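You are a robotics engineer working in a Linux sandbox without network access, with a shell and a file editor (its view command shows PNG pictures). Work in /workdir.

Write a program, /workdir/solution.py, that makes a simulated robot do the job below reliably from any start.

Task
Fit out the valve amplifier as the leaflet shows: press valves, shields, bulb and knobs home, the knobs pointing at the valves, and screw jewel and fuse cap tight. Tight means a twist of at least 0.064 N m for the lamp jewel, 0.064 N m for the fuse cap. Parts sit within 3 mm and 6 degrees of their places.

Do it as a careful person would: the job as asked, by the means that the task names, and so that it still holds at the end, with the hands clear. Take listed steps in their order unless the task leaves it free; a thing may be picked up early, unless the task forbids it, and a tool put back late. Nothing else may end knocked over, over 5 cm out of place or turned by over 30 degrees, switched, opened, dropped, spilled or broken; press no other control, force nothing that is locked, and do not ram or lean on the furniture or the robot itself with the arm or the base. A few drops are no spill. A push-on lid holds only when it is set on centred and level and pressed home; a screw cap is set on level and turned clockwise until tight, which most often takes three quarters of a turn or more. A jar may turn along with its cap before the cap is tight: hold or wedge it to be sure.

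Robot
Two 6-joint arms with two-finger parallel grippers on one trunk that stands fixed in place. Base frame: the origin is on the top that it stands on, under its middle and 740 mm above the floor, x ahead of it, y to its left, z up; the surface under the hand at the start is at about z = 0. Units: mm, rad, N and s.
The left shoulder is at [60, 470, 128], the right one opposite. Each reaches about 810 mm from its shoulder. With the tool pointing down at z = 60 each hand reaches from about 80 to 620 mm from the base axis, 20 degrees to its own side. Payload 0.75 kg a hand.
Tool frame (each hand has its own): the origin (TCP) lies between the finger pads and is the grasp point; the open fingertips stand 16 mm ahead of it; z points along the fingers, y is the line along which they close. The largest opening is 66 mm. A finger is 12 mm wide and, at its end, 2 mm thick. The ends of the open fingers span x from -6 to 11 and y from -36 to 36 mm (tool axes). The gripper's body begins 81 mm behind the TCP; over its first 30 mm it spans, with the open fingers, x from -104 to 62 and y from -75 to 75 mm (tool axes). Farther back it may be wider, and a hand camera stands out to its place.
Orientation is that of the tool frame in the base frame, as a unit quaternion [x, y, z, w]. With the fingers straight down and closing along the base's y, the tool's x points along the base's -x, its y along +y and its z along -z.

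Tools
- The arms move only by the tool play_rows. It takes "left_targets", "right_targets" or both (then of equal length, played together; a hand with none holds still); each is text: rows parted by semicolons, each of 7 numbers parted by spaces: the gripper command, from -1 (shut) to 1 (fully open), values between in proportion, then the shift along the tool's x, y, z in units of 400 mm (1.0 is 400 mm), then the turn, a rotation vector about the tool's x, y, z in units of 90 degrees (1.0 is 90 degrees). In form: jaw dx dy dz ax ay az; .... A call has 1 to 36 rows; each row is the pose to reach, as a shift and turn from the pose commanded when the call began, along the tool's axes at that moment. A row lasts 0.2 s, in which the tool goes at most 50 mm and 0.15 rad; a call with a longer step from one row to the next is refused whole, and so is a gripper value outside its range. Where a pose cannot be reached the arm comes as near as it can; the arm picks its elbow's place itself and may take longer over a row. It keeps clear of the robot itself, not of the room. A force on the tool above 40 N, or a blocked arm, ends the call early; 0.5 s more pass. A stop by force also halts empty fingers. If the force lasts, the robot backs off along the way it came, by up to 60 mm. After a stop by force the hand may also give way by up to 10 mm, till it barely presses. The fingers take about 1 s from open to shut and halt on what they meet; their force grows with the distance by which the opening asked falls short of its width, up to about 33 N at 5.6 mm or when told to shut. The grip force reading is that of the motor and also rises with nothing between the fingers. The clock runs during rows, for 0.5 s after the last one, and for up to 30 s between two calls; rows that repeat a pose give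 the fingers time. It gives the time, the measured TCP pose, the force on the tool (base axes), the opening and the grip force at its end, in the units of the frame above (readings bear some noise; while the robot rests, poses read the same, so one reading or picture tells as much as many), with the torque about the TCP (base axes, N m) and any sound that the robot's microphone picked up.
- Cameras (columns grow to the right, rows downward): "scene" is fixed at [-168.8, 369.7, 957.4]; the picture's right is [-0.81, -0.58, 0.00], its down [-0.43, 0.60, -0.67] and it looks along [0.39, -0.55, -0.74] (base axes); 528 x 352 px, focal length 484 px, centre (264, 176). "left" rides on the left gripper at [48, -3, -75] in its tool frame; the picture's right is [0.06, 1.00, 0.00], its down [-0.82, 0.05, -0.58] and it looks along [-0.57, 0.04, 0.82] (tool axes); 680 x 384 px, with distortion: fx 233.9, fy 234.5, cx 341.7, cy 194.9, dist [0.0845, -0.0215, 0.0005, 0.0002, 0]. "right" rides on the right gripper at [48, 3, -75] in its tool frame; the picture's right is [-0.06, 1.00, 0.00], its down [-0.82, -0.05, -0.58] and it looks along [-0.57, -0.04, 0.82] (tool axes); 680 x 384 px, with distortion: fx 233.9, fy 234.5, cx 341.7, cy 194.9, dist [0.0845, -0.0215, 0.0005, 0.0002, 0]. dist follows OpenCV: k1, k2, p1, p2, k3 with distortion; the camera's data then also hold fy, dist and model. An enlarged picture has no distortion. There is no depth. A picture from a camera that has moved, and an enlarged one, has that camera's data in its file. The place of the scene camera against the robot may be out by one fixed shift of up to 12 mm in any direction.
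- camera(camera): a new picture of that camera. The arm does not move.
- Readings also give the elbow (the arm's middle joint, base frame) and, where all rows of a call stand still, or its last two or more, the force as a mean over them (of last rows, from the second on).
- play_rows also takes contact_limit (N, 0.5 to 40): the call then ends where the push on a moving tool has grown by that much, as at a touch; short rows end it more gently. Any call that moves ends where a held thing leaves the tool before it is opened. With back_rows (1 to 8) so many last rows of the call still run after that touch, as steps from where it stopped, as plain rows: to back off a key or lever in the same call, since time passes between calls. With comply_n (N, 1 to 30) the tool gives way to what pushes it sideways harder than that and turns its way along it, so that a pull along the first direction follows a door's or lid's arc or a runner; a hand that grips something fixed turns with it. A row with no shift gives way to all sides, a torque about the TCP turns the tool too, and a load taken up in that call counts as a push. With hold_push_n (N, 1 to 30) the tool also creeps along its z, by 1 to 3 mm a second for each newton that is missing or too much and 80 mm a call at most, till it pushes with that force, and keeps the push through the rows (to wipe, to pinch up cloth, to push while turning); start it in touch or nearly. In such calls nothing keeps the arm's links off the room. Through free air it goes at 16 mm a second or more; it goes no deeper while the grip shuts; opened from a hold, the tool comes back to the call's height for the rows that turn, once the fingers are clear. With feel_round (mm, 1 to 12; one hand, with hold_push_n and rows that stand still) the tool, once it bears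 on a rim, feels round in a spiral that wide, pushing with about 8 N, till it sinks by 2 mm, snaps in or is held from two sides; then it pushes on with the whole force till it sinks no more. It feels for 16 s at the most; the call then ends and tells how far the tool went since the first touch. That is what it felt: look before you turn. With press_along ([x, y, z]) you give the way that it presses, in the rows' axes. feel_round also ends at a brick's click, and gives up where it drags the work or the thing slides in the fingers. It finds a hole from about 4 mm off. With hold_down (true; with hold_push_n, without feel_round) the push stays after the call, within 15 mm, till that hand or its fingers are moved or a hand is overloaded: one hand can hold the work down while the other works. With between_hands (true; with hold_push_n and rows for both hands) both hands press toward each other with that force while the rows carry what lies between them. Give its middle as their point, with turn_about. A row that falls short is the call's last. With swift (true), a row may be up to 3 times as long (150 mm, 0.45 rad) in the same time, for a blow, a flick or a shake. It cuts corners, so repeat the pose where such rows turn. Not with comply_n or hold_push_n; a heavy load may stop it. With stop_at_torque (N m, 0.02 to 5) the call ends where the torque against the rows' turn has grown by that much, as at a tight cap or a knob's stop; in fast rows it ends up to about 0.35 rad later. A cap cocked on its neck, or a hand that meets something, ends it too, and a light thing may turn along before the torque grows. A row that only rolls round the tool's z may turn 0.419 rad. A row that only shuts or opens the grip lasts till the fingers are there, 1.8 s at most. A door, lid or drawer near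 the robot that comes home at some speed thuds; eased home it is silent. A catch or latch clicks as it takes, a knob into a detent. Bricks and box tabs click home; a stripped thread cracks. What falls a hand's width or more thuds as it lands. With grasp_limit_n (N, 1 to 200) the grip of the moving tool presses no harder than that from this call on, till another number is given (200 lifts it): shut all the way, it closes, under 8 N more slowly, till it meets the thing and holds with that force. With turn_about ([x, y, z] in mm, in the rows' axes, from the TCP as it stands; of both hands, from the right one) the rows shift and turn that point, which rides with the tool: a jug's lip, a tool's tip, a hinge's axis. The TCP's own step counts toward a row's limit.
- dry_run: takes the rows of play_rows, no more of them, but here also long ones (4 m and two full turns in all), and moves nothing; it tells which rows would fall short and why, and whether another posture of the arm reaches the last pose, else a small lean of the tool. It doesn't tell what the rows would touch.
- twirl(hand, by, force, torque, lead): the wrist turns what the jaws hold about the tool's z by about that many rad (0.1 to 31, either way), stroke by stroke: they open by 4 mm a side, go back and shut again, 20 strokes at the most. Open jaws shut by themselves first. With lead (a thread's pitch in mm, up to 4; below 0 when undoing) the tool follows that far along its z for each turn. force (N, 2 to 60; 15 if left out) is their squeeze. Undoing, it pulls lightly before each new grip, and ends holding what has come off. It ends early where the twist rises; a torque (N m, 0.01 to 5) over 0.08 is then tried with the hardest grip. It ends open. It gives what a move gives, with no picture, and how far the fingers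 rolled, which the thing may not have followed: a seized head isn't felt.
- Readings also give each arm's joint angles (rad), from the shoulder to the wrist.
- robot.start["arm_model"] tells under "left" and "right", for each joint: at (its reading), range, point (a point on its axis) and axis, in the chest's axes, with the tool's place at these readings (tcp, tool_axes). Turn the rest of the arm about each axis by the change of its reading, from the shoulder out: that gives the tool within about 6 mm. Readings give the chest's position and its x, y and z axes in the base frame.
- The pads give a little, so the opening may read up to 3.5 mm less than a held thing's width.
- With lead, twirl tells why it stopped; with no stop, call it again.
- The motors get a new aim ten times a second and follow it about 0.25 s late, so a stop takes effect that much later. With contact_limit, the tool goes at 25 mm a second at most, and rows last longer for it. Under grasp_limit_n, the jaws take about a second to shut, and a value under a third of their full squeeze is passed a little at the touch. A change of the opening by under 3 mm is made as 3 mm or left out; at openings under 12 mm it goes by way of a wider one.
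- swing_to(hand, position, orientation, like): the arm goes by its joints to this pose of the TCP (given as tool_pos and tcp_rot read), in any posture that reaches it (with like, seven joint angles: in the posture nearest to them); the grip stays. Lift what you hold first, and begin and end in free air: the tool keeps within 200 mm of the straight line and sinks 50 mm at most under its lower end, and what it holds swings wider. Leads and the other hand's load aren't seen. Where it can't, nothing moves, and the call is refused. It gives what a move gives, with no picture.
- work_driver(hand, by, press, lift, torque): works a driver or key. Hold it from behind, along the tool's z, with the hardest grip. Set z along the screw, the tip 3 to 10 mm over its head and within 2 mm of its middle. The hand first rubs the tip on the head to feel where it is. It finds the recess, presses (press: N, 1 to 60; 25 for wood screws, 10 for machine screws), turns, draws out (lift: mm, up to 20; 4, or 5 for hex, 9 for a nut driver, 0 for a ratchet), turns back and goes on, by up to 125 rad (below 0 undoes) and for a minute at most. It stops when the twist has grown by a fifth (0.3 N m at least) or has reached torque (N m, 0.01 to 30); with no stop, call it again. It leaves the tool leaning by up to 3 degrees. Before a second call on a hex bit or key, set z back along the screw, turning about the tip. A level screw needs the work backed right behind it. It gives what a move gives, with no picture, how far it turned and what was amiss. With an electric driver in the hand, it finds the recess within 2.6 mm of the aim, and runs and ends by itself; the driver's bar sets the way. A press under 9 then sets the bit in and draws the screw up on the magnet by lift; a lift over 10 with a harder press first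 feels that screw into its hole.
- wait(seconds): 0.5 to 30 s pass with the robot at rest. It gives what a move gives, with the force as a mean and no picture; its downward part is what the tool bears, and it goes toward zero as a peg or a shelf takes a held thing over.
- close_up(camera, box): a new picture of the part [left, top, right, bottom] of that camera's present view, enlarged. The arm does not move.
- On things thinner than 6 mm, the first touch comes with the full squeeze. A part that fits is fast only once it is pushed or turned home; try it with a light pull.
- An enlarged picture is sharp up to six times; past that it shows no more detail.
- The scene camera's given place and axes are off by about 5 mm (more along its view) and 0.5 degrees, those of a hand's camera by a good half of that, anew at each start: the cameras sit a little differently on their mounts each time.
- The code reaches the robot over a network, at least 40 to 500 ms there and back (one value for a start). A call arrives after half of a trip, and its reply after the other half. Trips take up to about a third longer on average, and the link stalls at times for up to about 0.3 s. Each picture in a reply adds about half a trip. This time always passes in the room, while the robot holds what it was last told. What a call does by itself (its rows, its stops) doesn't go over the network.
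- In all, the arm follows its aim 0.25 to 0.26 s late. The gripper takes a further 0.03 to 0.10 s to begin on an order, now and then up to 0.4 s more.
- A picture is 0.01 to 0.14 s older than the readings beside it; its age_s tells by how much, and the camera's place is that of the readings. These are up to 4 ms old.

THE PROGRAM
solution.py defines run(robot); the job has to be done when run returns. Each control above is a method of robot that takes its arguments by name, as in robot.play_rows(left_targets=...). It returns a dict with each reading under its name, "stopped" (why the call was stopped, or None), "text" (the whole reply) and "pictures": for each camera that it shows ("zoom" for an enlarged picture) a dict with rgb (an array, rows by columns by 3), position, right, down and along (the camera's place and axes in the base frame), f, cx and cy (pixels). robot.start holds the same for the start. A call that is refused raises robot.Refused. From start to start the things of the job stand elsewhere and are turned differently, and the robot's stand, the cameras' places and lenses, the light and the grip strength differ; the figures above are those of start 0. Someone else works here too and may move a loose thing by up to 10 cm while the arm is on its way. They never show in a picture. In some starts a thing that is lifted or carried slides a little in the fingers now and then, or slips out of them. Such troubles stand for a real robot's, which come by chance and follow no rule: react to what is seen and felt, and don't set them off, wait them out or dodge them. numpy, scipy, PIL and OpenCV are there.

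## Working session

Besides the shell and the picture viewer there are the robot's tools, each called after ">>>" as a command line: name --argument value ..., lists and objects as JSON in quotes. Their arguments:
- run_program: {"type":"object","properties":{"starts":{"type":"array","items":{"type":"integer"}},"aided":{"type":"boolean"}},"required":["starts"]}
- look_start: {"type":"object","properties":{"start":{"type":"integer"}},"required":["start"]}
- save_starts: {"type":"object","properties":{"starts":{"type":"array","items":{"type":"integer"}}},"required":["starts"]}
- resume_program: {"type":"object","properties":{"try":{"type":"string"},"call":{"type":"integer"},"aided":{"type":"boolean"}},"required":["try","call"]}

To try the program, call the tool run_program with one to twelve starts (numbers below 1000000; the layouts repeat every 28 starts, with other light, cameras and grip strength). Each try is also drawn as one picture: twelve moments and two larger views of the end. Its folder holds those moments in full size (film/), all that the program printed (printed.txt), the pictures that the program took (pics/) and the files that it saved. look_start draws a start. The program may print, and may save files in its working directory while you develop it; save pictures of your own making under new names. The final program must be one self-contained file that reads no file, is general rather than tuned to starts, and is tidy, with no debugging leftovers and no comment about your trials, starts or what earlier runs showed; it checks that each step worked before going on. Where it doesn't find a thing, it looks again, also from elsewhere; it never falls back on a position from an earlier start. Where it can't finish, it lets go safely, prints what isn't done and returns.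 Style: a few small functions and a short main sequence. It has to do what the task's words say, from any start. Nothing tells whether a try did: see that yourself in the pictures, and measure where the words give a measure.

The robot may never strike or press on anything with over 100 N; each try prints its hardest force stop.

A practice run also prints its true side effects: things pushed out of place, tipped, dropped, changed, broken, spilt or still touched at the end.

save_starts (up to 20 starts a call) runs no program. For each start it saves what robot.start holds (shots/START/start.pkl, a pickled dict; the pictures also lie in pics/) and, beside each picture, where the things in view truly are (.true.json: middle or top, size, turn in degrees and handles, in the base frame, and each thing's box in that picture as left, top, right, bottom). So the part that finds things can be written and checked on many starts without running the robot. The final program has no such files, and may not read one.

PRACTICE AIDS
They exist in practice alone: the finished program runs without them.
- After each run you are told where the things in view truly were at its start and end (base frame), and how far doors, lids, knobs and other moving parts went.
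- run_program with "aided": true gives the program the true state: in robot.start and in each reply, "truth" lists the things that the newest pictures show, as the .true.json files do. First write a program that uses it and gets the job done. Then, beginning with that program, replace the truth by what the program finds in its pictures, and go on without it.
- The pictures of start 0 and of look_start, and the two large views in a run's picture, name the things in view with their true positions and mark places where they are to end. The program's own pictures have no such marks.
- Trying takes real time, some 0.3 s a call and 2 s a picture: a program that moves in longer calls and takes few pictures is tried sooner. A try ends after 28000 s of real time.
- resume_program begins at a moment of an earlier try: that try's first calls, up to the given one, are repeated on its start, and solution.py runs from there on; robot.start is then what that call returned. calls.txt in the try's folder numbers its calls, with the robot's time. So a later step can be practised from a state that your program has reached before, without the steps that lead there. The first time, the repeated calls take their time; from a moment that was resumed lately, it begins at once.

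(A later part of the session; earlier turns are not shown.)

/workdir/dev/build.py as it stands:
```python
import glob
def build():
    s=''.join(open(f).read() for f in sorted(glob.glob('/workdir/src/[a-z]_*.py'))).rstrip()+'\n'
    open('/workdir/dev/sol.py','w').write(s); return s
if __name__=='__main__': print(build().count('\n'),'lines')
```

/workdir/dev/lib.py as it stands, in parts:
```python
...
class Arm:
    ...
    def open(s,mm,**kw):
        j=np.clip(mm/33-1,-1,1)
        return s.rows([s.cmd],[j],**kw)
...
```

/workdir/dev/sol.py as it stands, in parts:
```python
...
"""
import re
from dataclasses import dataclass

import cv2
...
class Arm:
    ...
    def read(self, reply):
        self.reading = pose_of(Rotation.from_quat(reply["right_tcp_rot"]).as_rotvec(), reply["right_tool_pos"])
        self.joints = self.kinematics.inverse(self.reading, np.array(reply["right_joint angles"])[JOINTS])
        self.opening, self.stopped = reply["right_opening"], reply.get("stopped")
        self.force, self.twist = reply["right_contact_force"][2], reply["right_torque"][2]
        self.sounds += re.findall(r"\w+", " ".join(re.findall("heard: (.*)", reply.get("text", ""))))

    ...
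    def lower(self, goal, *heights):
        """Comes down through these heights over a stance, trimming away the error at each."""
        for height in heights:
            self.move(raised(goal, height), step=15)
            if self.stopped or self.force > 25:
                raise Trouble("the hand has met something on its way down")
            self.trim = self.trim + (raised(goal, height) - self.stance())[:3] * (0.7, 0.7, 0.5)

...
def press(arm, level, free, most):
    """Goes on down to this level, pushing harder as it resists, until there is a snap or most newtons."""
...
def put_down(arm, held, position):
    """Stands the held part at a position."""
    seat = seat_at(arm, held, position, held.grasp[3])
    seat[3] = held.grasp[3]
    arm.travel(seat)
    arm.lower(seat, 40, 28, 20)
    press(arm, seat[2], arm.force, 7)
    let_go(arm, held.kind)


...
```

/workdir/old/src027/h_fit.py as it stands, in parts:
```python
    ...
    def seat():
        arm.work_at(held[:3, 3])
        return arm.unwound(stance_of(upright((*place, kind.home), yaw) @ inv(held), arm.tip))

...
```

View /workdir/runs/044_start23/film.png

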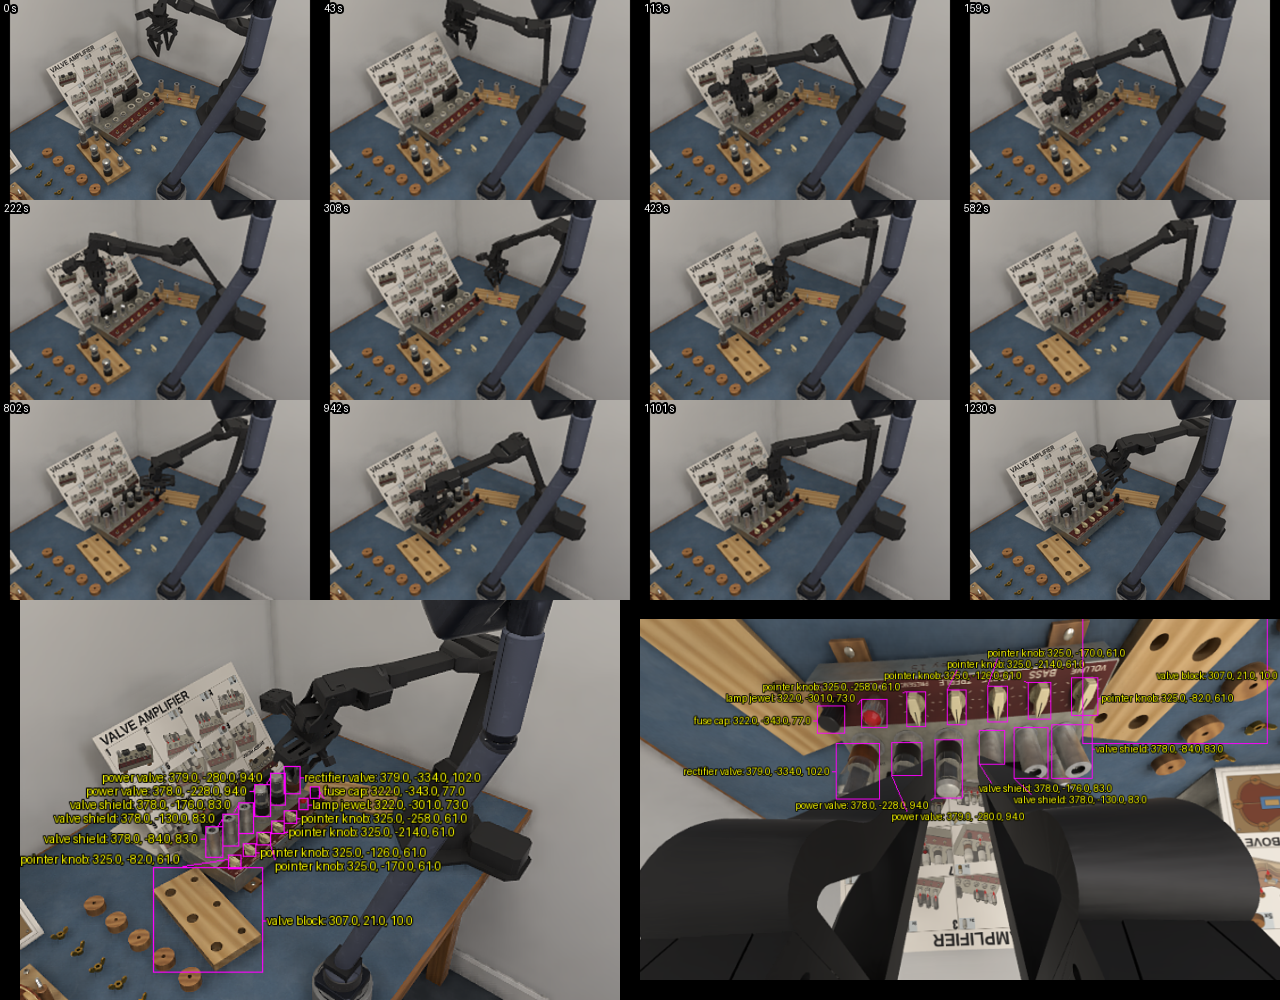

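```bash
cd /workdir && python - <<'E'
p='src/h_fit.py'; s=open(p).read()
s=s.replace('''    """Stands the held part at a position."""''','''    """Stands the held part at a position, or on whatever stops it on the way down."""''')
s=s.replace('''    arm.lower(seat, 40, 28, 20)
    press(arm, seat[2], arm.force, 7)
    let_go''','''    with suppress(Trouble):
        arm.lower(seat, 40, 28, 20)
        press(arm, seat[2], arm.force, 7)
    let_go''')
open(p,'w').write(s)
p='src/a_base.py'; s=open(p).read()
s=s.replace("import re\n","import re\nfrom contextlib import suppress\n")
open(p,'w').write(s)
E
python dev/build.py && cat src/c_vision.py src/e_cal.py && cp dev/sol.py solution.py && python -m pyflakes solution.py; awk 'length>120' solution.py | wc -l; cp -r src old/src_045; cp solution.py old/solution_045.py
```

```text
1148 lines
# ---------------------------------------------------------------- seeing

def tone(colours):
    """Colours in a space where brightness counts for less than hue."""
    logs = np.log(colours + 10)
    return logs - 0.7 * logs.mean(-1, keepdims=True)


class Picture:
    """A picture from the hand camera. Points are given to it in the camera's frame."""

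    def __init__(self, shot, joints, opening):
        self.colours = cv2.GaussianBlur(shot["rgb"].astype(np.float32), (0, 0), 0.7)
        self.focal = np.array([shot["f"], shot.get("fy", shot["f"])])
        self.centre = np.array([shot["cx"], shot["cy"]]) - 0.5
        self.distortion = shot.get("dist", (0, 0))[:2]
        self.joints, self.opening = joints, opening
        self.camera = np.eye(4)

    def project(self, points):
        flat = points[..., :2] / np.maximum(points[..., 2:], 1)
        squared = np.minimum(flat[..., :1] ** 2 + flat[..., 1:] ** 2, 2.8)
        bend = 1 + self.distortion[0] * squared + self.distortion[1] * squared ** 2
        return flat * bend * self.focal + self.centre

    def sample(self, pixels):
        """Colours at a 2-D array of pixels; NaN where nothing can be seen."""
        return cv2.remap(self.colours, pixels.astype(np.float32), None, cv2.INTER_LINEAR, borderValue=[np.nan] * 3)

    def hide(self, points):
        hull = cv2.convexHull(self.project(points).astype(np.int32))
        cv2.fillConvexPoly(self.colours, hull, [np.nan] * 3)

    def trace(self, edges, pose):
        """The pixels of the edges of a thing at this pose, and their outward normals."""
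        pixels = self.project(apply(pose, edges[:, :3]))
        along = self.project(apply(pose, edges[:, :3] + 0.05 * edges[:, 3:6])) - pixels
        return pixels, np.c_[-along[:, 1], along[:, 0]] / (norm(along, axis=1)[:, None] + 1e-12)

    def steps(self, edges, pose, reach, least):
        """The strongest colour step within reach pixels across each edge point, where there is one."""
        pixels, normals = self.trace(edges, pose)
        offsets = np.arange(-reach - 1.5, reach + 1.51, 0.5)
        across = pixels[:, None] + offsets[:, None] * normals[:, None]
        along = (normals[:, ::-1] * (1, -1))[:, None]
        colours = sum(self.sample(across + k * along) for k in (-1.2, 0, 1.2)) / 3
        profile = np.einsum("nsc,nc->ns", colours, edges[:, 6:])
        drop = profile[:, :-4] - profile[:, 4:]
        best = np.clip(np.nan_to_num(drop).argmax(1), 1, drop.shape[1] - 2)
        before, peak, after = (drop[np.arange(len(best)), best + k] for k in (-1, 0, 1))
        fraction = np.clip(0.5 * (before - after) / np.minimum(before - 2 * peak + after, -1e-6), -1, 1)
        found = (peak > least) & (peak >= before) & (peak >= after)
        spots = pixels + (offsets[best + 2] + fraction / 2)[:, None] * normals
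        return edges[found, :3], spots[found], normals[found]

    def outline(self, kind, pose, count):
        """The visible outline of a part at this pose, as an edge list with colours for weights."""
        edges, covers = [], []
        for points, colour in kind.solids:
            pixels = self.project(apply(pose, points)).astype(np.float32)
            hull = cv2.convexHull(pixels, clockwise=True, returnPoints=False)[:, 0]
            if colour is not None:
                ring = np.r_[hull, hull[0]]
                run = np.r_[0, np.cumsum(norm(np.diff(pixels[ring], axis=0), axis=1))]
                at = (np.arange(count) + 0.5) / count * run[-1]
                side = np.searchsorted(run, at) - 1
                way = points[ring[side + 1]] - points[ring[side]]
                places = points[ring[side]] + way * ((at - run[side]) / np.diff(run)[side])[:, None]
                seen = [all(cv2.pointPolygonTest(cover, tuple(pixel), True) < -1 for cover in covers)
                        for pixel in self.project(apply(pose, places))]
                edges.append(np.c_[places, way / norm(way, axis=1)[:, None], np.tile(colour, (count, 1))][seen])
            covers.append(pixels[hull])
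        return np.concatenate(edges)

    def likeness(self, kind, pose, shifts=((0, 0, 0),), slack=0.0):
        """How well (up to 1) a part shows at each shift along its own axes, give or take slack mm."""
        pose = inv(self.camera) @ pose
        edges = self.outline(kind, pose, 32)
        gap = max(1.5, slack * self.focal[0] / max(pose[2, 3], 1)) * self.trace(edges, pose)[1]
        pixels = self.project(apply(pose, edges[:, :3]) + (shifts @ pose[:3, :3].T)[:, None])
        wanted = tone(edges[:, 6:]).astype(np.float32)
        inside, outside = (norm(tone(self.sample(pixels + side * gap)) - wanted, axis=2) for side in (-1, 1))
        return np.nan_to_num(np.clip((outside - inside) / (0.05 + inside / 2), -1, 1)).mean(1)

    def crispness(self, kind, pose):
        """How much (up to 1) of a part's outline lies on sharp edges, whatever their colours."""
        pose = inv(self.camera) @ pose
        pixels, normals = self.trace(self.outline(kind, pose, 32), pose)
        gap = max(1.5, 0.4 * self.focal[0] / pose[2, 3]) * normals
        tones = tone(self.sample(pixels + np.multiply.outer((-3, -1, 1, 3), gap)))
        inner, across, outer = norm(np.diff(tones, axis=0), axis=2)
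        sharp = np.clip((across - np.minimum(inner, outer)) / 0.08, -1, 1)
        return np.nansum(sharp) / max(np.isfinite(sharp).sum(), len(sharp) / 2)

    def contrasts(self, kind, pose):
        """The outline of a part, weighted by how its colours differ from what lies around it."""
        edges = self.outline(kind, pose, 64)
        pixels, normals = self.trace(edges, pose)
        around = self.sample((pixels + 1.5 * self.focal[0] / pose[2, 3] * normals)[None])[0]
        edges[:, 6:] = (edges[:, 6:] - around) / (norm(edges[:, 6:] - around, axis=1)[:, None] + 1)
        return edges


def fit(views, place, spread, reaches, least=8):
    """Finds the parameters for which a thing at place(parameters) lies on the edges in the pictures.

    views are pairs of a picture and a function that gives the edge list for a pose; spread is the
    parameters' prior spread about zero. Returns them, their covariance and how many points agree.
    """
    spread = np.array(spread, float)
    values = np.zeros(len(spread))
    for reach in reaches:
        poses = [place(values + change) for change in np.r_[[0 * spread], np.diag(1e-3 * spread)]]
        errors = []
        for picture, shape in views:
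            points, spots, normals = picture.steps(shape(poses[0]), poses[0], reach, least)
            errors.append([((picture.project(apply(pose, points)) - spots) * normals).sum(1) for pose in poses])
        errors = np.concatenate(errors, axis=1)
        error, slope = errors[0], (errors[1:] - errors[0]).T / 1e-3
        step, scale = np.zeros(len(spread)), max(reach / 3, 0.4)
        for soft in (1.5, 1.5, 1, 1, 1, 1):
            weight = 1 / (1 + ((error + slope @ step) / (scale * soft)) ** 2) ** 2 / (2 * scale) ** 2
            normal = slope.T @ (weight[:, None] * slope) + np.eye(len(spread))
            step = -np.linalg.solve(normal, slope.T @ (weight * error) + values / spread)
        values = values + step * spread
    return values, inv(normal) * np.outer(spread, spread), np.sum(np.abs(error + slope @ step) < 0.7)


def grid(*spans):
    """All combinations of the values from -extent to extent, for each (extent, step)."""
    axes = [step * np.arange(-round(extent / step), round(extent / step) + 1) for extent, step in spans]
    return np.stack(np.meshgrid(*axes, indexing="ij"), -1).reshape(-1, len(axes))


def score_of(match):
    return match[0]


def search(picture, kind, pose, shifts, turns, slack):
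    """The best match among these shifts and turns from the pose: (likeness, pose)."""
    turns = turns if kind.pointed else [0]
    scores = np.array([picture.likeness(kind, pose @ upright((0, 0, 0), turn), shifts, slack) for turn in turns])
    turn, shift = np.unravel_index(scores.argmax(), scores.shape)
    return scores.max(), pose @ upright((0, 0, 0), turns[turn]) @ pose_of(shift=shifts[shift])


def refine(picture, kind, pose, spread, tilt=1e-4):
    """Fits a part from near this pose: (likeness, pose). It may shift by about spread mm along its axes and tilt."""
    def moved(values):
        return pose @ pose_of(shift=values[:3]) @ kind.swivel(*values[3:] * (kind.bulged, 1, kind.pointed))

    to_camera = inv(picture.camera)
    pixel = picture.focal[0] / apply(to_camera @ pose, (0, 0, kind.grasp))[2]
    reaches = np.maximum(pixel * np.array([1.5, 1, 0.6, 0.4, 0.3]), 1.2)
    views = [(picture, lambda seen: picture.contrasts(kind, seen))]
    best = moved(fit(views, lambda values: to_camera @ moved(values), (*spread, tilt / 2, tilt, 0.2), reaches)[0])
    return picture.likeness(kind, best, slack=0.4)[0], best


def best_match(picture, kind, guesses, spread, tilt=1e-4):
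    """The best of the fits from these poses: (likeness plus crispness, pose)."""
    matches = [refine(picture, kind, guess, spread, tilt) for guess in guesses]
    return max(((likeness + picture.crispness(kind, pose), pose) for likeness, pose in matches), key=score_of)


def sightings(picture, kind, foot):
    """Parts of this kind anywhere on the table in view, the likeliest first: (likeness, pose)."""
    cells = grid((330, 30), (420, 30), (0, 1)) + (-45, 0, TABLE + foot)
    pixels = picture.project(apply(inv(picture.camera), cells))
    in_view = (np.abs(pixels - (340, 192)) < (360, 212)).all(1)
    on_chassis = (np.abs(cells[:, :2]) < (70, 145)).all(1)
    cells, shifts = cells[in_view & ~on_chassis], grid((15, 2), (15, 2), (0, 1))
    rough = [search(picture, kind, upright(cell), shifts, range(0, 360, 30), 1.5) for cell in cells]
    found = []
    for _, pose in sorted(rough, key=score_of, reverse=True)[:4 * len(kind.places) + 4]:
        pose = search(picture, kind, pose, grid((10, 1), (10, 1), (0, 1)), range(-30, 211, 15), 0.7)[1]
        found.append(refine(picture, kind, pose, (2, 2, 0.1)))
    kept = []
    for likeness, pose in sorted(found, key=score_of, reverse=True):
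        if all(norm(pose[:2, 3] - other[:2, 3]) > 20 for _, other in kept):
            kept.append((likeness, pose))
    return kept


def red_panel(picture):
    """The rough pose of the chassis, from its red panel seen in plan."""
    plan = grid((300, 2), (400, 2), (0, 1)) + (380, -220, -TABLE)
    pixels = picture.project(apply(inv(picture.camera), plan)).reshape(301, 401, 2)
    red, green, blue = picture.sample(pixels).transpose(2, 0, 1)
    mask = ((red > 1.45 * green + 3) & (green < 1.3 * blue + 3)).astype(np.float32)
    matches = []
    for yaw in range(-40, 41, 2):
        local = apply(upright((0, 0, 0), -yaw), grid((170, 2), (170, 2), (0, 1)))
        beyond = (np.abs(local[:, :2]) - (25, 152)).max(1).reshape(171, 171)
        panel, border = beyond < 0, (beyond > 0) & (beyond < 14)
        score = cv2.filter2D(mask, -1, panel / panel.sum() - border / border.sum(), borderType=cv2.BORDER_CONSTANT)
        matches.append((score.max(), upright(plan[score.argmax()], yaw) @ pose_of(shift=(54, 0, 0))))
    return max(matches, key=score_of)


# ---------------------------------------------------------------- calibration

PIVOT = pose_of(shift=(0, 0, 100))  # a point ahead of the camera, about which its errors are reckoned


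def find_mount(arm):
    """Finds where the camera sits on the hand, from the dark fingers against the wall."""
    arm.move((266, -527, 287, -50, 35), rest=1)
    views = []
    for opening in (66, 22, 44):
        arm.grip(opening)
        views.append((arm.look(), lambda _, edges=finger_edges(arm.opening): edges))
    arm.grip(66)

    def mount(values):
        return pose_of(values[:3], arm.read_mount[:3, 3] + values[3:]) @ pose_of(turn_of(arm.read_mount))

    spread, reaches = [0.006] * 3 + [5] * 3, (30, 25, 20, 12, 6, 3, 2, 1.2)
    values, _, agree = fit(views, lambda values: inv(mount(values)), spread, reaches, 15)
    if agree < 120:
        raise Trouble("the fingers were not found in the hand camera")
    arm.mount = mount(values)


def find_chassis(arm):
    """Finds the chassis roughly and returns the picture that showed it."""
    for x, y in ((330, -240), (260, -200), (380, -300)):
        arm.move((x, y, 314, 0, 0), rest=1)
        picture = arm.look()
        score, chassis = red_panel(picture)
        if score > 0.3:
            arm.chassis = chassis
            arm.forget_goal()
            return picture
    raise Trouble("the chassis was not found")


def sight(picture, expected, extent):
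    """Fits the chassis from first guesses up to extent mm off: (its pose from PIVOT, covariance, points that agree)."""
    edges, fits = chassis_edges(), []
    for x, y, roll in grid((extent, 12), (extent, 12), (extent / 170, 0.07)):
        guess = pose_of((0, 0, roll), (x, y, 0)) @ expected
        values, covariance, agree = fit([(picture, lambda _: edges)], lambda v: PIVOT @ pose_of(v[:3], v[3:]) @ guess,
                                        [0.05] * 3 + [9] * 3, (12, 9, 7, 5, 3, 2, 1.5, 1.2))
        fits.append((pose_of(values[:3], values[3:]) @ guess, covariance, agree))
    return max(fits, key=lambda result: result[2])


def calibrate(arm):
    """Finds the chassis and the joints' offsets together, from views of the chassis from all round."""
    find_mount(arm)
    picture = find_chassis(arm)
    chassis, hand, sights = arm.chassis, arm.hand, []
    spread = np.array([0.1, 20, 20, 10, 0.002, 0.01, 0.01, 0.05, 0.03, 0.05] + [0.003] * 3 + [0.3] * 3)

    def misfit(scaled):
        values = scaled * spread
        arm.chassis = chassis @ pose_of((0, 0, values[0]), values[1:4])
        arm.offsets, arm.hand = values[4:10], hand @ arm.mount @ pose_of(values[10:13], values[13:]) @ inv(arm.mount)
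        errors = [(weight, inv(seen @ arm.tool(joints) @ arm.mount @ PIVOT)) for joints, seen, weight in sights]
        return np.concatenate([scaled] + [weight @ np.r_[turn_of(error), error[:3, 3]] for weight, error in errors])

    scaled = np.zeros(len(spread))
    for stance in (None, (-25, -70, 134, -45, 0), (-142, -60, 116, 0, 30), (-77, -34, 115, 60, 25),
                   (-20, 30, 134, 80, 0), (-30, 70, 94, 10, 0), (-30, -60, 94, 0, 0)):
        if stance:
            arm.move(stance, rest=1)
            picture = arm.look()
        expected = inv(arm.tool(picture.joints) @ arm.mount @ PIVOT)
        seen, covariance, agree = sight(picture, expected, 12 if len(sights) < 4 else 0)
        if agree >= 200:
            weight = np.linalg.cholesky(inv(2 * covariance + np.diag([0.0008] * 3 + [0.15] * 3) ** 2)).T
            sights.append((picture.joints, seen, weight))
            scaled = least_squares(misfit, scaled, loss="soft_l1", f_scale=2, max_nfev=8).x
            misfit(scaled)
            arm.goal = arm.stance()
    if len(sights) < 5:
        raise Trouble("the chassis was not seen well enough to work on it")
0
python3.13: No module named pyflakes
```

>>> run_program --starts '[3019,3036,3066,3107,3108,3137,3166,3195,3224,3253,3282,3311]' --aided false

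```text
start 3019: the program ran to its end; ended at 1355 s after 796 calls; force stops 0; side effects: none; picture: runs/045_start3019/film.png
truly, at the start (base frame, mm): glass fuse middle [321.0, -421.0, 24.0], turned -71.0 degrees; small valve middle [218.0, 12.0, 43.0], turned -102.0 degrees; valve shield middle [234.0, -508.0, 40.0], turned -71.0 degrees; small valve middle [301.0, -6.0, 43.0], turned -102.0 degrees; valve shield middle [310.0, -482.0, 40.0], turned -71.0 degrees; small valve middle [384.0, -25.0, 43.0], turned -102.0 degrees; valve shield middle [386.0, -456.0, 40.0], turned -71.0 degrees; power valve middle [229.0, 64.0, 49.0], turned -102.0 degrees; power valve middle [312.0, 46.0, 49.0], turned -102.0 degrees; rectifier valve middle [395.0, 28.0, 57.0], turned -102.0 degrees; pilot bulb middle [207.0, -460.0, 21.0], turned -71.0 degrees; lamp jewel middle [264.0, -441.0, 20.0], turned -71.0 degrees; fuse cap middle [378.0, -402.0, 17.0], turned -71.0 degrees; pointer knob middle [220.0, -86.0, 8.0], turned -71.0 degrees; pointer knob middle [181.0, -135.0, 8.0], turned -109.0 degrees; pointer knob middle [180.0, -200.0, 8.0], turned -71.0 degrees
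truly, at the end (base frame, mm): valve shield middle [378.0, -84.0, 83.0], turned -5.0 degrees; small valve middle [378.0, -130.0, 82.0], turned -113.0 degrees; valve shield middle [378.0, -130.0, 83.0], turned -21.0 degrees; small valve middle [378.0, -176.0, 82.0], turned -122.0 degrees; valve shield middle [378.0, -176.0, 83.0], turned -21.0 degrees; power valve middle [378.0, -228.0, 94.0], turned -131.0 degrees; power valve middle [378.0, -280.0, 94.0], turned -112.0 degrees; rectifier valve middle [378.0, -334.0, 102.0], turned -129.0 degrees; lamp jewel middle [322.0, -301.0, 73.0], turned -49.0 degrees; fuse cap middle [322.0, -343.0, 77.0], turned -60.0 degrees; pointer knob middle [325.0, -126.0, 61.0], turned -90.0 degrees; pointer knob middle [325.0, -214.0, 61.0], turned -90.0 degrees; pointer knob middle [325.0, -82.0, 61.0], turned -90.0 degrees; pointer knob middle [325.0, -258.0, 61.0], turned -90.0 degrees; pointer knob middle [325.0, -170.0, 61.0], turned -90.0 degrees; valve block middle [307.0, 21.0, 10.0], turned -102.0 degrees
knob: it is not square in the fingers

start 3036: the program ran to its end; ended at 1376 s after 778 calls; force stops 0; side effects: none; picture: runs/045_start3036/film.png
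truly, at the start (base frame, mm): glass fuse middle [374.0, -435.0, 24.0], turned -96.0 degrees; small valve middle [210.0, 18.0, 43.0], turned -89.0 degrees; valve shield middle [259.0, -477.0, 40.0], turned -96.0 degrees; small valve middle [295.0, 20.0, 43.0], turned -89.0 degrees; valve shield middle [338.0, -485.0, 40.0], turned -96.0 degrees; small valve middle [380.0, 23.0, 43.0], turned -89.0 degrees; valve shield middle [418.0, -493.0, 40.0], turned -96.0 degrees; power valve middle [208.0, 72.0, 49.0], turned -89.0 degrees; power valve middle [293.0, 74.0, 49.0], turned -89.0 degrees; rectifier valve middle [378.0, 77.0, 57.0], turned -89.0 degrees; lamp jewel middle [314.0, -428.0, 20.0], turned -96.0 degrees; fuse cap middle [434.0, -441.0, 17.0], turned -96.0 degrees; pointer knob middle [161.0, -194.0, 8.0], turned -96.0 degrees; pointer knob middle [287.0, -166.0, 8.0], turned -141.0 degrees; pointer knob middle [206.0, -127.0, 8.0], turned -109.0 degrees; pointer knob middle [266.0, -248.0, 8.0], turned -1.0 degrees
truly, at the end (base frame, mm): valve shield middle [378.0, -84.0, 83.0], turned -41.0 degrees; small valve middle [378.0, -130.0, 82.0], turned -119.0 degrees; valve shield middle [378.0, -130.0, 83.0], turned -41.0 degrees; small valve middle [378.0, -176.0, 82.0], turned -108.0 degrees; valve shield middle [378.0, -176.0, 83.0], turned -42.0 degrees; power valve middle [379.0, -228.0, 94.0], turned -118.0 degrees; power valve middle [378.0, -280.0, 94.0], turned -117.0 degrees; rectifier valve middle [379.0, -334.0, 102.0], turned -119.0 degrees; lamp jewel middle [322.0, -301.0, 73.0], turned -75.0 degrees; fuse cap middle [322.0, -343.0, 77.0], turned -76.0 degrees; pointer knob middle [325.0, -126.0, 61.0], turned -89.0 degrees;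 pointer knob middle [325.0, -258.0, 61.0], turned -86.0 degrees; pointer knob middle [325.0, -170.0, 61.0], turned -90.0 degrees; pointer knob middle [325.0, -214.0, 61.0], turned -90.0 degrees; pointer knob middle [325.0, -82.0, 61.0], turned -90.0 degrees; valve block middle [295.0, 49.0, 10.0], turned -89.0 degrees
power valve: the hand does not get down to it

start 3066: the program ran to its end; ended at 1158 s after 770 calls; force stops 0; side effects: none; picture: runs/045_start3066/film.png
truly, at the start (base frame, mm): glass fuse middle [364.0, -438.0, 24.0], turned -80.0 degrees; small valve middle [253.0, -19.0, 43.0], turned -81.0 degrees; valve shield middle [265.0, -510.0, 40.0], turned -80.0 degrees; small valve middle [337.0, -6.0, 43.0], turned -81.0 degrees; valve shield middle [344.0, -497.0, 40.0], turned -80.0 degrees; small valve middle [421.0, 8.0, 43.0], turned -81.0 degrees; valve shield middle [423.0, -483.0, 40.0], turned -80.0 degrees; power valve middle [245.0, 34.0, 49.0], turned -81.0 degrees; power valve middle [329.0, 48.0, 49.0], turned -81.0 degrees; rectifier valve middle [412.0, 61.0, 57.0], turned -81.0 degrees; pilot bulb middle [246.0, -459.0, 21.0], turned -80.0 degrees; lamp jewel middle [305.0, -449.0, 20.0], turned -80.0 degrees; fuse cap middle [423.0, -428.0, 17.0], turned -80.0 degrees; pointer knob middle [188.0, -86.0, 8.0], turned -73.0 degrees; pointer knob middle [287.0, -207.0, 8.0], turned -142.0 degrees; pointer knob middle [202.0, -218.0, 8.0], turned -78.0 degrees
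truly, at the end (base frame, mm): valve shield middle [378.0, -84.0, 83.0], turned -19.0 degrees; small valve middle [379.0, -130.0, 82.0], turned -111.0 degrees; valve shield middle [378.0, -176.0, 83.0], turned -20.0 degrees; valve shield middle [378.0, -130.0, 83.0], turned -33.0 degrees; power valve middle [378.0, -228.0, 94.0], turned -111.0 degrees; power valve middle [378.0, -280.0, 94.0], turned -91.0 degrees; rectifier valve middle [379.0, -334.0, 102.0], turned -111.0 degrees; lamp jewel middle [322.0, -301.0, 73.0], turned -47.0 degrees; fuse cap middle [322.0, -343.0, 77.0], turned -76.0 degrees; pointer knob middle [325.0, -126.0, 61.0], turned -90.0 degrees; pointer knob middle [325.0, -258.0, 61.0], turned -90.0 degrees; pointer knob middle [325.0, -82.0, 61.0], turned -90.0 degrees; pointer knob middle [325.0, -214.0, 61.0], turned -91.0 degrees; pointer knob middle [325.0, -170.0, 61.0], turned -89.0 degrees; ukulele leaflet middle [617.0, 440.0, 133.0], turned -90.0 degrees; valve block middle [333.0, 22.0, 10.0], turned -81.0 degrees

start 3107: the program ran to its end; ended at 1184 s after 784 calls; force stops 0; side effects: none; picture: runs/045_start3107/film.png
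truly, at the start (base frame, mm): small valve middle [163.0, 12.0, 43.0], turned -90.0 degrees; valve shield middle [250.0, -483.0, 40.0], turned -117.0 degrees; small valve middle [248.0, 12.0, 43.0], turned -90.0 degrees; valve shield middle [322.0, -520.0, 40.0], turned -117.0 degrees; small valve middle [333.0, 12.0, 43.0], turned -90.0 degrees; valve shield middle [393.0, -556.0, 40.0], turned -117.0 degrees; power valve middle [163.0, 66.0, 49.0], turned -90.0 degrees; power valve middle [248.0, 66.0, 49.0], turned -90.0 degrees; rectifier valve middle [333.0, 66.0, 57.0], turned -90.0 degrees; pilot bulb middle [266.0, -431.0, 21.0], turned -117.0 degrees; lamp jewel middle [320.0, -458.0, 20.0], turned -117.0 degrees; fuse cap middle [426.0, -513.0, 17.0], turned -117.0 degrees; pointer knob middle [171.0, -188.0, 8.0], turned -75.0 degrees; pointer knob middle [241.0, -62.0, 8.0], turned -128.0 degrees; pointer knob middle [275.0, -150.0, 8.0], turned -108.0 degrees; pointer knob middle [186.0, -241.0, 8.0], turned -31.0 degrees
truly, at the end (base frame, mm): valve shield middle [378.0, -130.0, 83.0], turned -73.0 degrees; valve shield middle [378.0, -84.0, 83.0], turned -57.0 degrees; valve shield middle [378.0, -176.0, 83.0], turned -57.0 degrees; power valve middle [378.0, -229.0, 95.0], turned -130.0 degrees; power valve middle [378.0, -280.0, 94.0], turned -110.0 degrees; rectifier valve middle [378.0, -334.0, 102.0], turned -121.0 degrees; lamp jewel middle [322.0, -301.0, 73.0], turned -85.0 degrees; fuse cap middle [322.0, -343.0, 77.0], turned -75.0 degrees; pointer knob middle [325.0, -126.0, 61.0], turned -90.0 degrees; pointer knob middle [325.0, -214.0, 61.0], turned -92.0 degrees; pointer knob middle [325.0, -258.0, 61.0], turned -89.0 degrees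; pointer knob middle [325.0, -82.0, 61.0], turned -90.0 degrees; pointer knob middle [325.0, -170.0, 61.0], turned -90.0 degrees; ukulele leaflet middle [617.0, 440.0, 133.0], turned -90.0 degrees; valve block middle [248.0, 40.0, 10.0], turned -90.0 degrees; ukulele back middle [378.0, 708.0, 13.0], turned -180.0 degrees
knob: it is not where it was seen

start 3108: the program ran to its end; ended at 1190 s after 814 calls; force stops 0; side effects: none; picture: runs/045_start3108/film.png
truly, at the start (base frame, mm): glass fuse middle [365.0, -450.0, 24.0], turned -72.0 degrees; small valve middle [212.0, -6.0, 43.0], turned -86.0 degrees; valve shield middle [277.0, -536.0, 40.0], turned -72.0 degrees; small valve middle [297.0, 0.0, 43.0], turned -86.0 degrees; valve shield middle [353.0, -511.0, 40.0], turned -72.0 degrees; small valve middle [382.0, 6.0, 43.0], turned -86.0 degrees; valve shield middle [429.0, -486.0, 40.0], turned -72.0 degrees; power valve middle [209.0, 47.0, 49.0], turned -86.0 degrees; power valve middle [293.0, 54.0, 49.0], turned -86.0 degrees; rectifier valve middle [378.0, 60.0, 57.0], turned -86.0 degrees; pilot bulb middle [250.0, -487.0, 21.0], turned -72.0 degrees; lamp jewel middle [308.0, -469.0, 20.0], turned -72.0 degrees; fuse cap middle [422.0, -432.0, 17.0], turned -72.0 degrees; pointer knob middle [165.0, -122.0, 8.0], turned -55.0 degrees; pointer knob middle [278.0, -182.0, 8.0], turned -154.0 degrees; pointer knob middle [183.0, -200.0, 8.0], turned -115.0 degrees
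truly, at the end (base frame, mm): valve shield middle [378.0, -130.0, 83.0], turned -3.0 degrees; valve shield middle [378.0, -84.0, 83.0], turned -5.0 degrees; valve shield middle [378.0, -176.0, 83.0], turned -22.0 degrees; power valve middle [378.0, -229.0, 94.0], turned -115.0 degrees; power valve middle [378.0, -280.0, 94.0], turned -106.0 degrees; rectifier valve middle [378.0, -334.0, 102.0], turned -116.0 degrees; lamp jewel middle [322.0, -301.0, 73.0], turned -42.0 degrees; fuse cap middle [322.0, -343.0, 77.0], turned -60.0 degrees; pointer knob middle [325.0, -126.0, 61.0], turned -90.0 degrees; pointer knob middle [325.0, -258.0, 61.0], turned -90.0 degrees; pointer knob middle [325.0, -214.0, 61.0], turned -90.0 degrees; pointer knob middle [325.0, -82.0, 61.0], turned -90.0 degrees; pointer knob middle [325.0, -170.0, 61.0], turned -91.0 degrees; ukulele leaflet middle [617.0, 440.0, 133.0], turned -90.0 degrees; valve block middle [295.0, 28.0, 10.0], turned -86.0 degrees; amplifier leaflet middle [595.0, -224.0, 133.0], turned -89.0 degrees
knob: it is not where it was seen

start 3137: the program ran to its end; ended at 1103 s after 757 calls; force stops 0; side effects: none; picture: runs/045_start3137/film.png
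truly, at the start (base frame, mm): glass fuse middle [356.0, -399.0, 24.0], turned -81.0 degrees; small valve middle [293.0, -27.0, 43.0], turned -87.0 degrees; valve shield middle [256.0, -469.0, 40.0], turned -81.0 degrees; small valve middle [378.0, -22.0, 43.0], turned -87.0 degrees; valve shield middle [335.0, -457.0, 40.0], turned -81.0 degrees; small valve middle [463.0, -17.0, 43.0], turned -87.0 degrees; valve shield middle [414.0, -444.0, 40.0], turned -81.0 degrees; power valve middle [290.0, 27.0, 49.0], turned -87.0 degrees; power valve middle [374.0, 32.0, 49.0], turned -87.0 degrees; rectifier valve middle [459.0, 37.0, 57.0], turned -87.0 degrees; lamp jewel middle [297.0, -408.0, 20.0], turned -81.0 degrees; fuse cap middle [415.0, -389.0, 17.0], turned -81.0 degrees; pointer knob middle [175.0, -103.0, 8.0], turned -64.0 degrees; pointer knob middle [165.0, -207.0, 8.0], turned -124.0 degrees; pointer knob middle [271.0, -174.0, 8.0], turned -105.0 degrees; pointer knob middle [229.0, -263.0, 8.0], turned -5.0 degrees
truly, at the end (base frame, mm): valve shield middle [378.0, -84.0, 83.0], turned -37.0 degrees; small valve middle [378.0, -130.0, 82.0], turned -117.0 degrees; valve shield middle [378.0, -130.0, 83.0], turned -38.0 degrees; valve shield middle [378.0, -176.0, 83.0], turned -38.0 degrees; power valve middle [378.0, -228.0, 94.0], turned -117.0 degrees; power valve middle [378.0, -280.0, 94.0], turned -97.0 degrees; rectifier valve middle [378.0, -335.0, 102.0], turned -106.0 degrees; lamp jewel middle [322.0, -301.0, 73.0], turned -69.0 degrees; fuse cap middle [322.0, -343.0, 77.0], turned -118.0 degrees; pointer knob middle [325.0, -126.0, 61.0], turned -90.0 degrees; pointer knob middle [325.0, -170.0, 61.0], turned -90.0 degrees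; pointer knob middle [325.0, -258.0, 61.0], turned -90.0 degrees; pointer knob middle [325.0, -82.0, 61.0], turned -90.0 degrees; pointer knob middle [325.0, -214.0, 61.0], turned -90.0 degrees; ukulele leaflet middle [617.0, 440.0, 133.0], turned -90.0 degrees; spares board middle [332.0, -430.0, 10.0], turned -81.0 degrees

start 3166: the program ran to its end; ended at 1100 s after 771 calls; force stops 0; side effects: none; picture: runs/045_start3166/film.png
truly, at the start (base frame, mm): glass fuse middle [377.0, -426.0, 24.0], turned -96.0 degrees; small valve middle [196.0, -8.0, 43.0], turned -91.0 degrees; valve shield middle [262.0, -468.0, 40.0], turned -96.0 degrees; small valve middle [281.0, -10.0, 43.0], turned -91.0 degrees; valve shield middle [341.0, -476.0, 40.0], turned -96.0 degrees; small valve middle [366.0, -11.0, 43.0], turned -91.0 degrees; valve shield middle [421.0, -485.0, 40.0], turned -96.0 degrees; power valve middle [197.0, 46.0, 49.0], turned -91.0 degrees; power valve middle [282.0, 44.0, 49.0], turned -91.0 degrees; rectifier valve middle [367.0, 43.0, 57.0], turned -91.0 degrees; pilot bulb middle [258.0, -413.0, 21.0], turned -96.0 degrees; lamp jewel middle [317.0, -419.0, 20.0], turned -96.0 degrees; fuse cap middle [437.0, -432.0, 17.0], turned -96.0 degrees; pointer knob middle [277.0, -189.0, 8.0], turned -97.0 degrees; pointer knob middle [227.0, -103.0, 8.0], turned -153.0 degrees; pointer knob middle [274.0, -233.0, 8.0], turned -79.0 degrees
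truly, at the end (base frame, mm): valve shield middle [378.0, -84.0, 83.0], turned -42.0 degrees; small valve middle [378.0, -130.0, 82.0], turned -112.0 degrees; valve shield middle [378.0, -130.0, 83.0], turned -41.0 degrees; small valve middle [378.0, -176.0, 82.0], turned -121.0 degrees; valve shield middle [378.0, -176.0, 83.0], turned -42.0 degrees; power valve middle [378.0, -228.0, 94.0], turned -121.0 degrees; power valve middle [378.0, -280.0, 94.0], turned -111.0 degrees; rectifier valve middle [378.0, -334.0, 102.0], turned -121.0 degrees; lamp jewel middle [322.0, -301.0, 73.0], turned -56.0 degrees; fuse cap middle [322.0, -343.0, 77.0], turned -76.0 degrees; pointer knob middle [325.0, -258.0, 61.0], turned -90.0 degrees; pointer knob middle [325.0, -170.0, 61.0], turned -90.0 degrees; pointer knob middle [325.0, -214.0, 61.0], turned -90.0 degrees; pointer knob middle [325.0, -82.0, 61.0], turned -90.0 degrees; pointer knob middle [325.0, -126.0, 61.0], turned -90.0 degrees; valve block middle [282.0, 18.0, 10.0], turned -91.0 degrees

start 3195: the program ran to its end; ended at 1261 s after 767 calls; force stops 0; side effects: none; picture: runs/045_start3195/film.png
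truly, at the start (base frame, mm): glass fuse middle [355.0, -412.0, 24.0], turned -72.0 degrees; small valve middle [265.0, 6.0, 43.0], turned -85.0 degrees; valve shield middle [266.0, -497.0, 40.0], turned -72.0 degrees; small valve middle [349.0, 14.0, 43.0], turned -85.0 degrees; valve shield middle [342.0, -473.0, 40.0], turned -72.0 degrees; small valve middle [434.0, 22.0, 43.0], turned -85.0 degrees; valve shield middle [419.0, -448.0, 40.0], turned -72.0 degrees; power valve middle [260.0, 60.0, 49.0], turned -85.0 degrees; power valve middle [344.0, 68.0, 49.0], turned -85.0 degrees; rectifier valve middle [429.0, 75.0, 57.0], turned -85.0 degrees; lamp jewel middle [298.0, -430.0, 20.0], turned -72.0 degrees; fuse cap middle [412.0, -394.0, 17.0], turned -72.0 degrees; pointer knob middle [280.0, -183.0, 8.0], turned -57.0 degrees; pointer knob middle [214.0, -159.0, 8.0], turned -103.0 degrees; pointer knob middle [193.0, -200.0, 8.0], turned -87.0 degrees; pointer knob middle [284.0, -235.0, 8.0], turned -34.0 degrees
truly, at the end (base frame, mm): valve shield middle [378.0, -130.0, 83.0], turned -5.0 degrees; valve shield middle [378.0, -84.0, 83.0], turned -22.0 degrees; valve shield middle [378.0, -176.0, 83.0], turned -22.0 degrees; power valve middle [378.0, -228.0, 94.0], turned -115.0 degrees; power valve middle [379.0, -279.0, 95.0], turned -105.0 degrees; rectifier valve middle [378.0, -335.0, 102.0], turned -115.0 degrees; lamp jewel middle [322.0, -301.0, 73.0], turned -49.0 degrees; fuse cap middle [322.0, -343.0, 77.0], turned -111.0 degrees; pointer knob middle [325.0, -214.0, 61.0], turned -90.0 degrees; pointer knob middle [325.0, -126.0, 61.0], turned -90.0 degrees; pointer knob middle [325.0, -82.0, 61.0], turned -90.0 degrees; pointer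 knob middle [325.0, -258.0, 61.0], turned -87.0 degrees; pointer knob middle [325.0, -170.0, 61.0], turned -90.0 degrees; ukulele leaflet middle [617.0, 440.0, 133.0], turned -90.0 degrees; brace rest middle [198.0, 447.0, 4.0], turned -90.0 degrees; spares board middle [336.0, -447.0, 10.0], turned -73.0 degrees

start 3224: the program ran to its end; ended at 1243 s after 760 calls; force stops 0; side effects: none; picture: runs/045_start3224/film.png
truly, at the start (base frame, mm): glass fuse middle [354.0, -449.0, 24.0], turned -94.0 degrees; small valve middle [165.0, -3.0, 43.0], turned -93.0 degrees; valve shield middle [240.0, -495.0, 40.0], turned -94.0 degrees; small valve middle [250.0, -7.0, 43.0], turned -93.0 degrees; valve shield middle [320.0, -501.0, 40.0], turned -94.0 degrees; small valve middle [335.0, -12.0, 43.0], turned -93.0 degrees; valve shield middle [400.0, -507.0, 40.0], turned -94.0 degrees; power valve middle [168.0, 51.0, 49.0], turned -93.0 degrees; power valve middle [253.0, 46.0, 49.0], turned -93.0 degrees; rectifier valve middle [338.0, 42.0, 57.0], turned -93.0 degrees; pilot bulb middle [234.0, -441.0, 21.0], turned -94.0 degrees; lamp jewel middle [294.0, -445.0, 20.0], turned -94.0 degrees; fuse cap middle [414.0, -454.0, 17.0], turned -94.0 degrees; pointer knob middle [163.0, -102.0, 8.0], turned -45.0 degrees; pointer knob middle [174.0, -181.0, 8.0], turned -147.0 degrees; pointer knob middle [230.0, -204.0, 8.0], turned -64.0 degrees
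truly, at the end (base frame, mm): valve shield middle [378.0, -84.0, 83.0], turned -37.0 degrees; small valve middle [378.0, -130.0, 82.0], turned -114.0 degrees; valve shield middle [378.0, -130.0, 83.0], turned -38.0 degrees; small valve middle [378.0, -176.0, 82.0], turned -123.0 degrees; valve shield middle [378.0, -176.0, 83.0], turned -39.0 degrees; power valve middle [378.0, -281.0, 95.0], turned -113.0 degrees; power valve middle [377.0, -229.0, 95.0], turned -123.0 degrees; rectifier valve middle [378.0, -334.0, 102.0], turned -113.0 degrees; lamp jewel middle [322.0, -301.0, 73.0], turned -72.0 degrees; fuse cap middle [322.0, -343.0, 77.0], turned -62.0 degrees; pointer knob middle [325.0, -126.0, 61.0], turned -90.0 degrees; pointer knob middle [325.0, -258.0, 61.0], turned -90.0 degrees; pointer knob middle [325.0, -170.0, 61.0], turned -90.0 degrees; pointer knob middle [325.0, -82.0, 61.0], turned -90.0 degrees; pointer knob middle [325.0, -214.0, 61.0], turned -90.0 degrees; valve block middle [252.0, 21.0, 10.0], turned -93.0 degrees

start 3253: the program ran to its end; ended at 1177 s after 787 calls; force stops 0; side effects: none; picture: runs/045_start3253/film.png
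truly, at the start (base frame, mm): glass fuse middle [363.0, -469.0, 24.0], turned -120.0 degrees; small valve middle [231.0, -12.0, 43.0], turned -81.0 degrees; valve shield middle [240.0, -462.0, 40.0], turned -120.0 degrees; small valve middle [315.0, 1.0, 43.0], turned -81.0 degrees; valve shield middle [310.0, -501.0, 40.0], turned -120.0 degrees; small valve middle [398.0, 15.0, 43.0], turned -81.0 degrees; valve shield middle [379.0, -541.0, 40.0], turned -120.0 degrees; power valve middle [222.0, 41.0, 49.0], turned -81.0 degrees; power valve middle [306.0, 55.0, 49.0], turned -81.0 degrees; rectifier valve middle [390.0, 68.0, 57.0], turned -81.0 degrees; pilot bulb middle [258.0, -410.0, 21.0], turned -120.0 degrees; lamp jewel middle [311.0, -440.0, 20.0], turned -120.0 degrees; fuse cap middle [415.0, -499.0, 17.0], turned -120.0 degrees; pointer knob middle [236.0, -90.0, 8.0], turned -60.0 degrees; pointer knob middle [174.0, -254.0, 8.0], turned -155.0 degrees; pointer knob middle [258.0, -147.0, 8.0], turned -53.0 degrees
truly, at the end (base frame, mm): valve shield middle [378.0, -84.0, 83.0], turned -73.0 degrees; valve shield middle [378.0, -130.0, 83.0], turned -60.0 degrees; small valve middle [378.0, -176.0, 82.0], turned -101.0 degrees; valve shield middle [378.0, -176.0, 83.0], turned -60.0 degrees; power valve middle [378.0, -228.0, 94.0], turned -111.0 degrees; power valve middle [378.0, -280.0, 94.0], turned -102.0 degrees; rectifier valve middle [378.0, -334.0, 102.0], turned -110.0 degrees; lamp jewel middle [322.0, -301.0, 73.0], turned -98.0 degrees; fuse cap middle [322.0, -343.0, 77.0], turned -91.0 degrees; pointer knob middle [325.0, -126.0, 61.0], turned -90.0 degrees; pointer knob middle [325.0, -258.0, 61.0], turned -90.0 degrees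; pointer knob middle [325.0, -170.0, 61.0], turned -90.0 degrees; pointer knob middle [325.0, -82.0, 61.0], turned -89.0 degrees; pointer knob middle [325.0, -214.0, 61.0], turned -90.0 degrees; valve block middle [310.0, 29.0, 10.0], turned -81.0 degrees; spares board middle [324.0, -478.0, 10.0], turned -120.0 degrees

start 3282: the program ran to its end; ended at 1157 s after 768 calls; force stops 0; side effects: none; picture: runs/045_start3282/film.png
truly, at the start (base frame, mm): glass fuse middle [350.0, -400.0, 24.0], turned -87.0 degrees; small valve middle [286.0, -11.0, 43.0], turned -94.0 degrees; valve shield middle [242.0, -459.0, 40.0], turned -87.0 degrees; small valve middle [371.0, -16.0, 43.0], turned -94.0 degrees; valve shield middle [322.0, -455.0, 40.0], turned -87.0 degrees; small valve middle [456.0, -22.0, 43.0], turned -94.0 degrees; valve shield middle [402.0, -451.0, 40.0], turned -87.0 degrees; power valve middle [290.0, 43.0, 49.0], turned -94.0 degrees; power valve middle [374.0, 37.0, 49.0], turned -94.0 degrees; rectifier valve middle [459.0, 32.0, 57.0], turned -94.0 degrees; pilot bulb middle [230.0, -406.0, 21.0], turned -87.0 degrees; lamp jewel middle [290.0, -403.0, 20.0], turned -87.0 degrees; fuse cap middle [410.0, -397.0, 17.0], turned -87.0 degrees; pointer knob middle [230.0, -95.0, 8.0], turned -59.0 degrees; pointer knob middle [205.0, -155.0, 8.0], turned -112.0 degrees; pointer knob middle [282.0, -269.0, 8.0], turned -100.0 degrees
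truly, at the end (base frame, mm): valve shield middle [378.0, -176.0, 83.0], turned -39.0 degrees; small valve middle [378.0, -130.0, 82.0], turned -114.0 degrees; valve shield middle [378.0, -130.0, 83.0], turned -39.0 degrees; small valve middle [378.0, -176.0, 82.0], turned -104.0 degrees; valve shield middle [378.0, -84.0, 83.0], turned -39.0 degrees; power valve middle [378.0, -229.0, 94.0], turned -124.0 degrees; power valve middle [377.0, -281.0, 95.0], turned -113.0 degrees; rectifier valve middle [378.0, -334.0, 102.0], turned -114.0 degrees; lamp jewel middle [322.0, -301.0, 73.0], turned -76.0 degrees; fuse cap middle [322.0, -343.0, 77.0], turned -106.0 degrees; pointer knob middle [325.0, -126.0, 61.0], turned -90.0 degrees; pointer knob middle [325.0, -170.0, 61.0], turned -91.0 degrees; pointer knob middle [325.0, -258.0, 61.0], turned -91.0 degrees; pointer knob middle [325.0, -82.0, 61.0], turned -90.0 degrees; pointer knob middle [325.0, -214.0, 61.0], turned -90.0 degrees; spares board middle [322.0, -429.0, 10.0], turned -87.0 degrees

start 3311: the program ran to its end; ended at 1171 s after 763 calls; force stops 0; side effects: none; picture: runs/045_start3311/film.png
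truly, at the start (base frame, mm): glass fuse middle [495.0, -413.0, 24.0], turned -79.0 degrees; small valve middle [251.0, 0.0, 43.0], turned -86.0 degrees; valve shield middle [397.0, -487.0, 40.0], turned -79.0 degrees; small valve middle [335.0, 6.0, 43.0], turned -86.0 degrees; valve shield middle [476.0, -472.0, 40.0], turned -79.0 degrees; small valve middle [420.0, 11.0, 43.0], turned -86.0 degrees; valve shield middle [554.0, -457.0, 40.0], turned -79.0 degrees; power valve middle [247.0, 54.0, 49.0], turned -86.0 degrees; power valve middle [332.0, 59.0, 49.0], turned -86.0 degrees; rectifier valve middle [417.0, 65.0, 57.0], turned -86.0 degrees; pilot bulb middle [377.0, -436.0, 21.0], turned -79.0 degrees; lamp jewel middle [436.0, -424.0, 20.0], turned -79.0 degrees; fuse cap middle [554.0, -402.0, 17.0], turned -79.0 degrees; pointer knob middle [200.0, -68.0, 8.0], turned -42.0 degrees; pointer knob middle [284.0, -163.0, 8.0], turned -131.0 degrees; pointer knob middle [211.0, -193.0, 8.0], turned -83.0 degrees
truly, at the end (base frame, mm): valve shield middle [378.0, -176.0, 83.0], turned -39.0 degrees; small valve middle [378.0, -130.0, 82.0], turned -117.0 degrees; valve shield middle [378.0, -84.0, 83.0], turned -39.0 degrees; valve shield middle [378.0, -130.0, 83.0], turned -40.0 degrees; power valve middle [378.0, -228.0, 94.0], turned -116.0 degrees; power valve middle [378.0, -280.0, 94.0], turned -96.0 degrees; rectifier valve middle [377.0, -334.0, 102.0], turned -117.0 degrees; lamp jewel middle [322.0, -301.0, 73.0], turned -39.0 degrees; fuse cap middle [322.0, -343.0, 77.0], turned -60.0 degrees; pointer knob middle [325.0, -82.0, 61.0], turned -90.0 degrees; pointer knob middle [325.0, -258.0, 61.0], turned -89.0 degrees; pointer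 knob middle [325.0, -126.0, 61.0], turned -90.0 degrees; pointer knob middle [325.0, -214.0, 61.0], turned -90.0 degrees; pointer knob middle [325.0, -170.0, 61.0], turned -90.0 degrees; ukulele leaflet middle [617.0, 440.0, 133.0], turned -90.0 degrees; brace rest middle [198.0, 447.0, 4.0], turned -90.0 degrees
```

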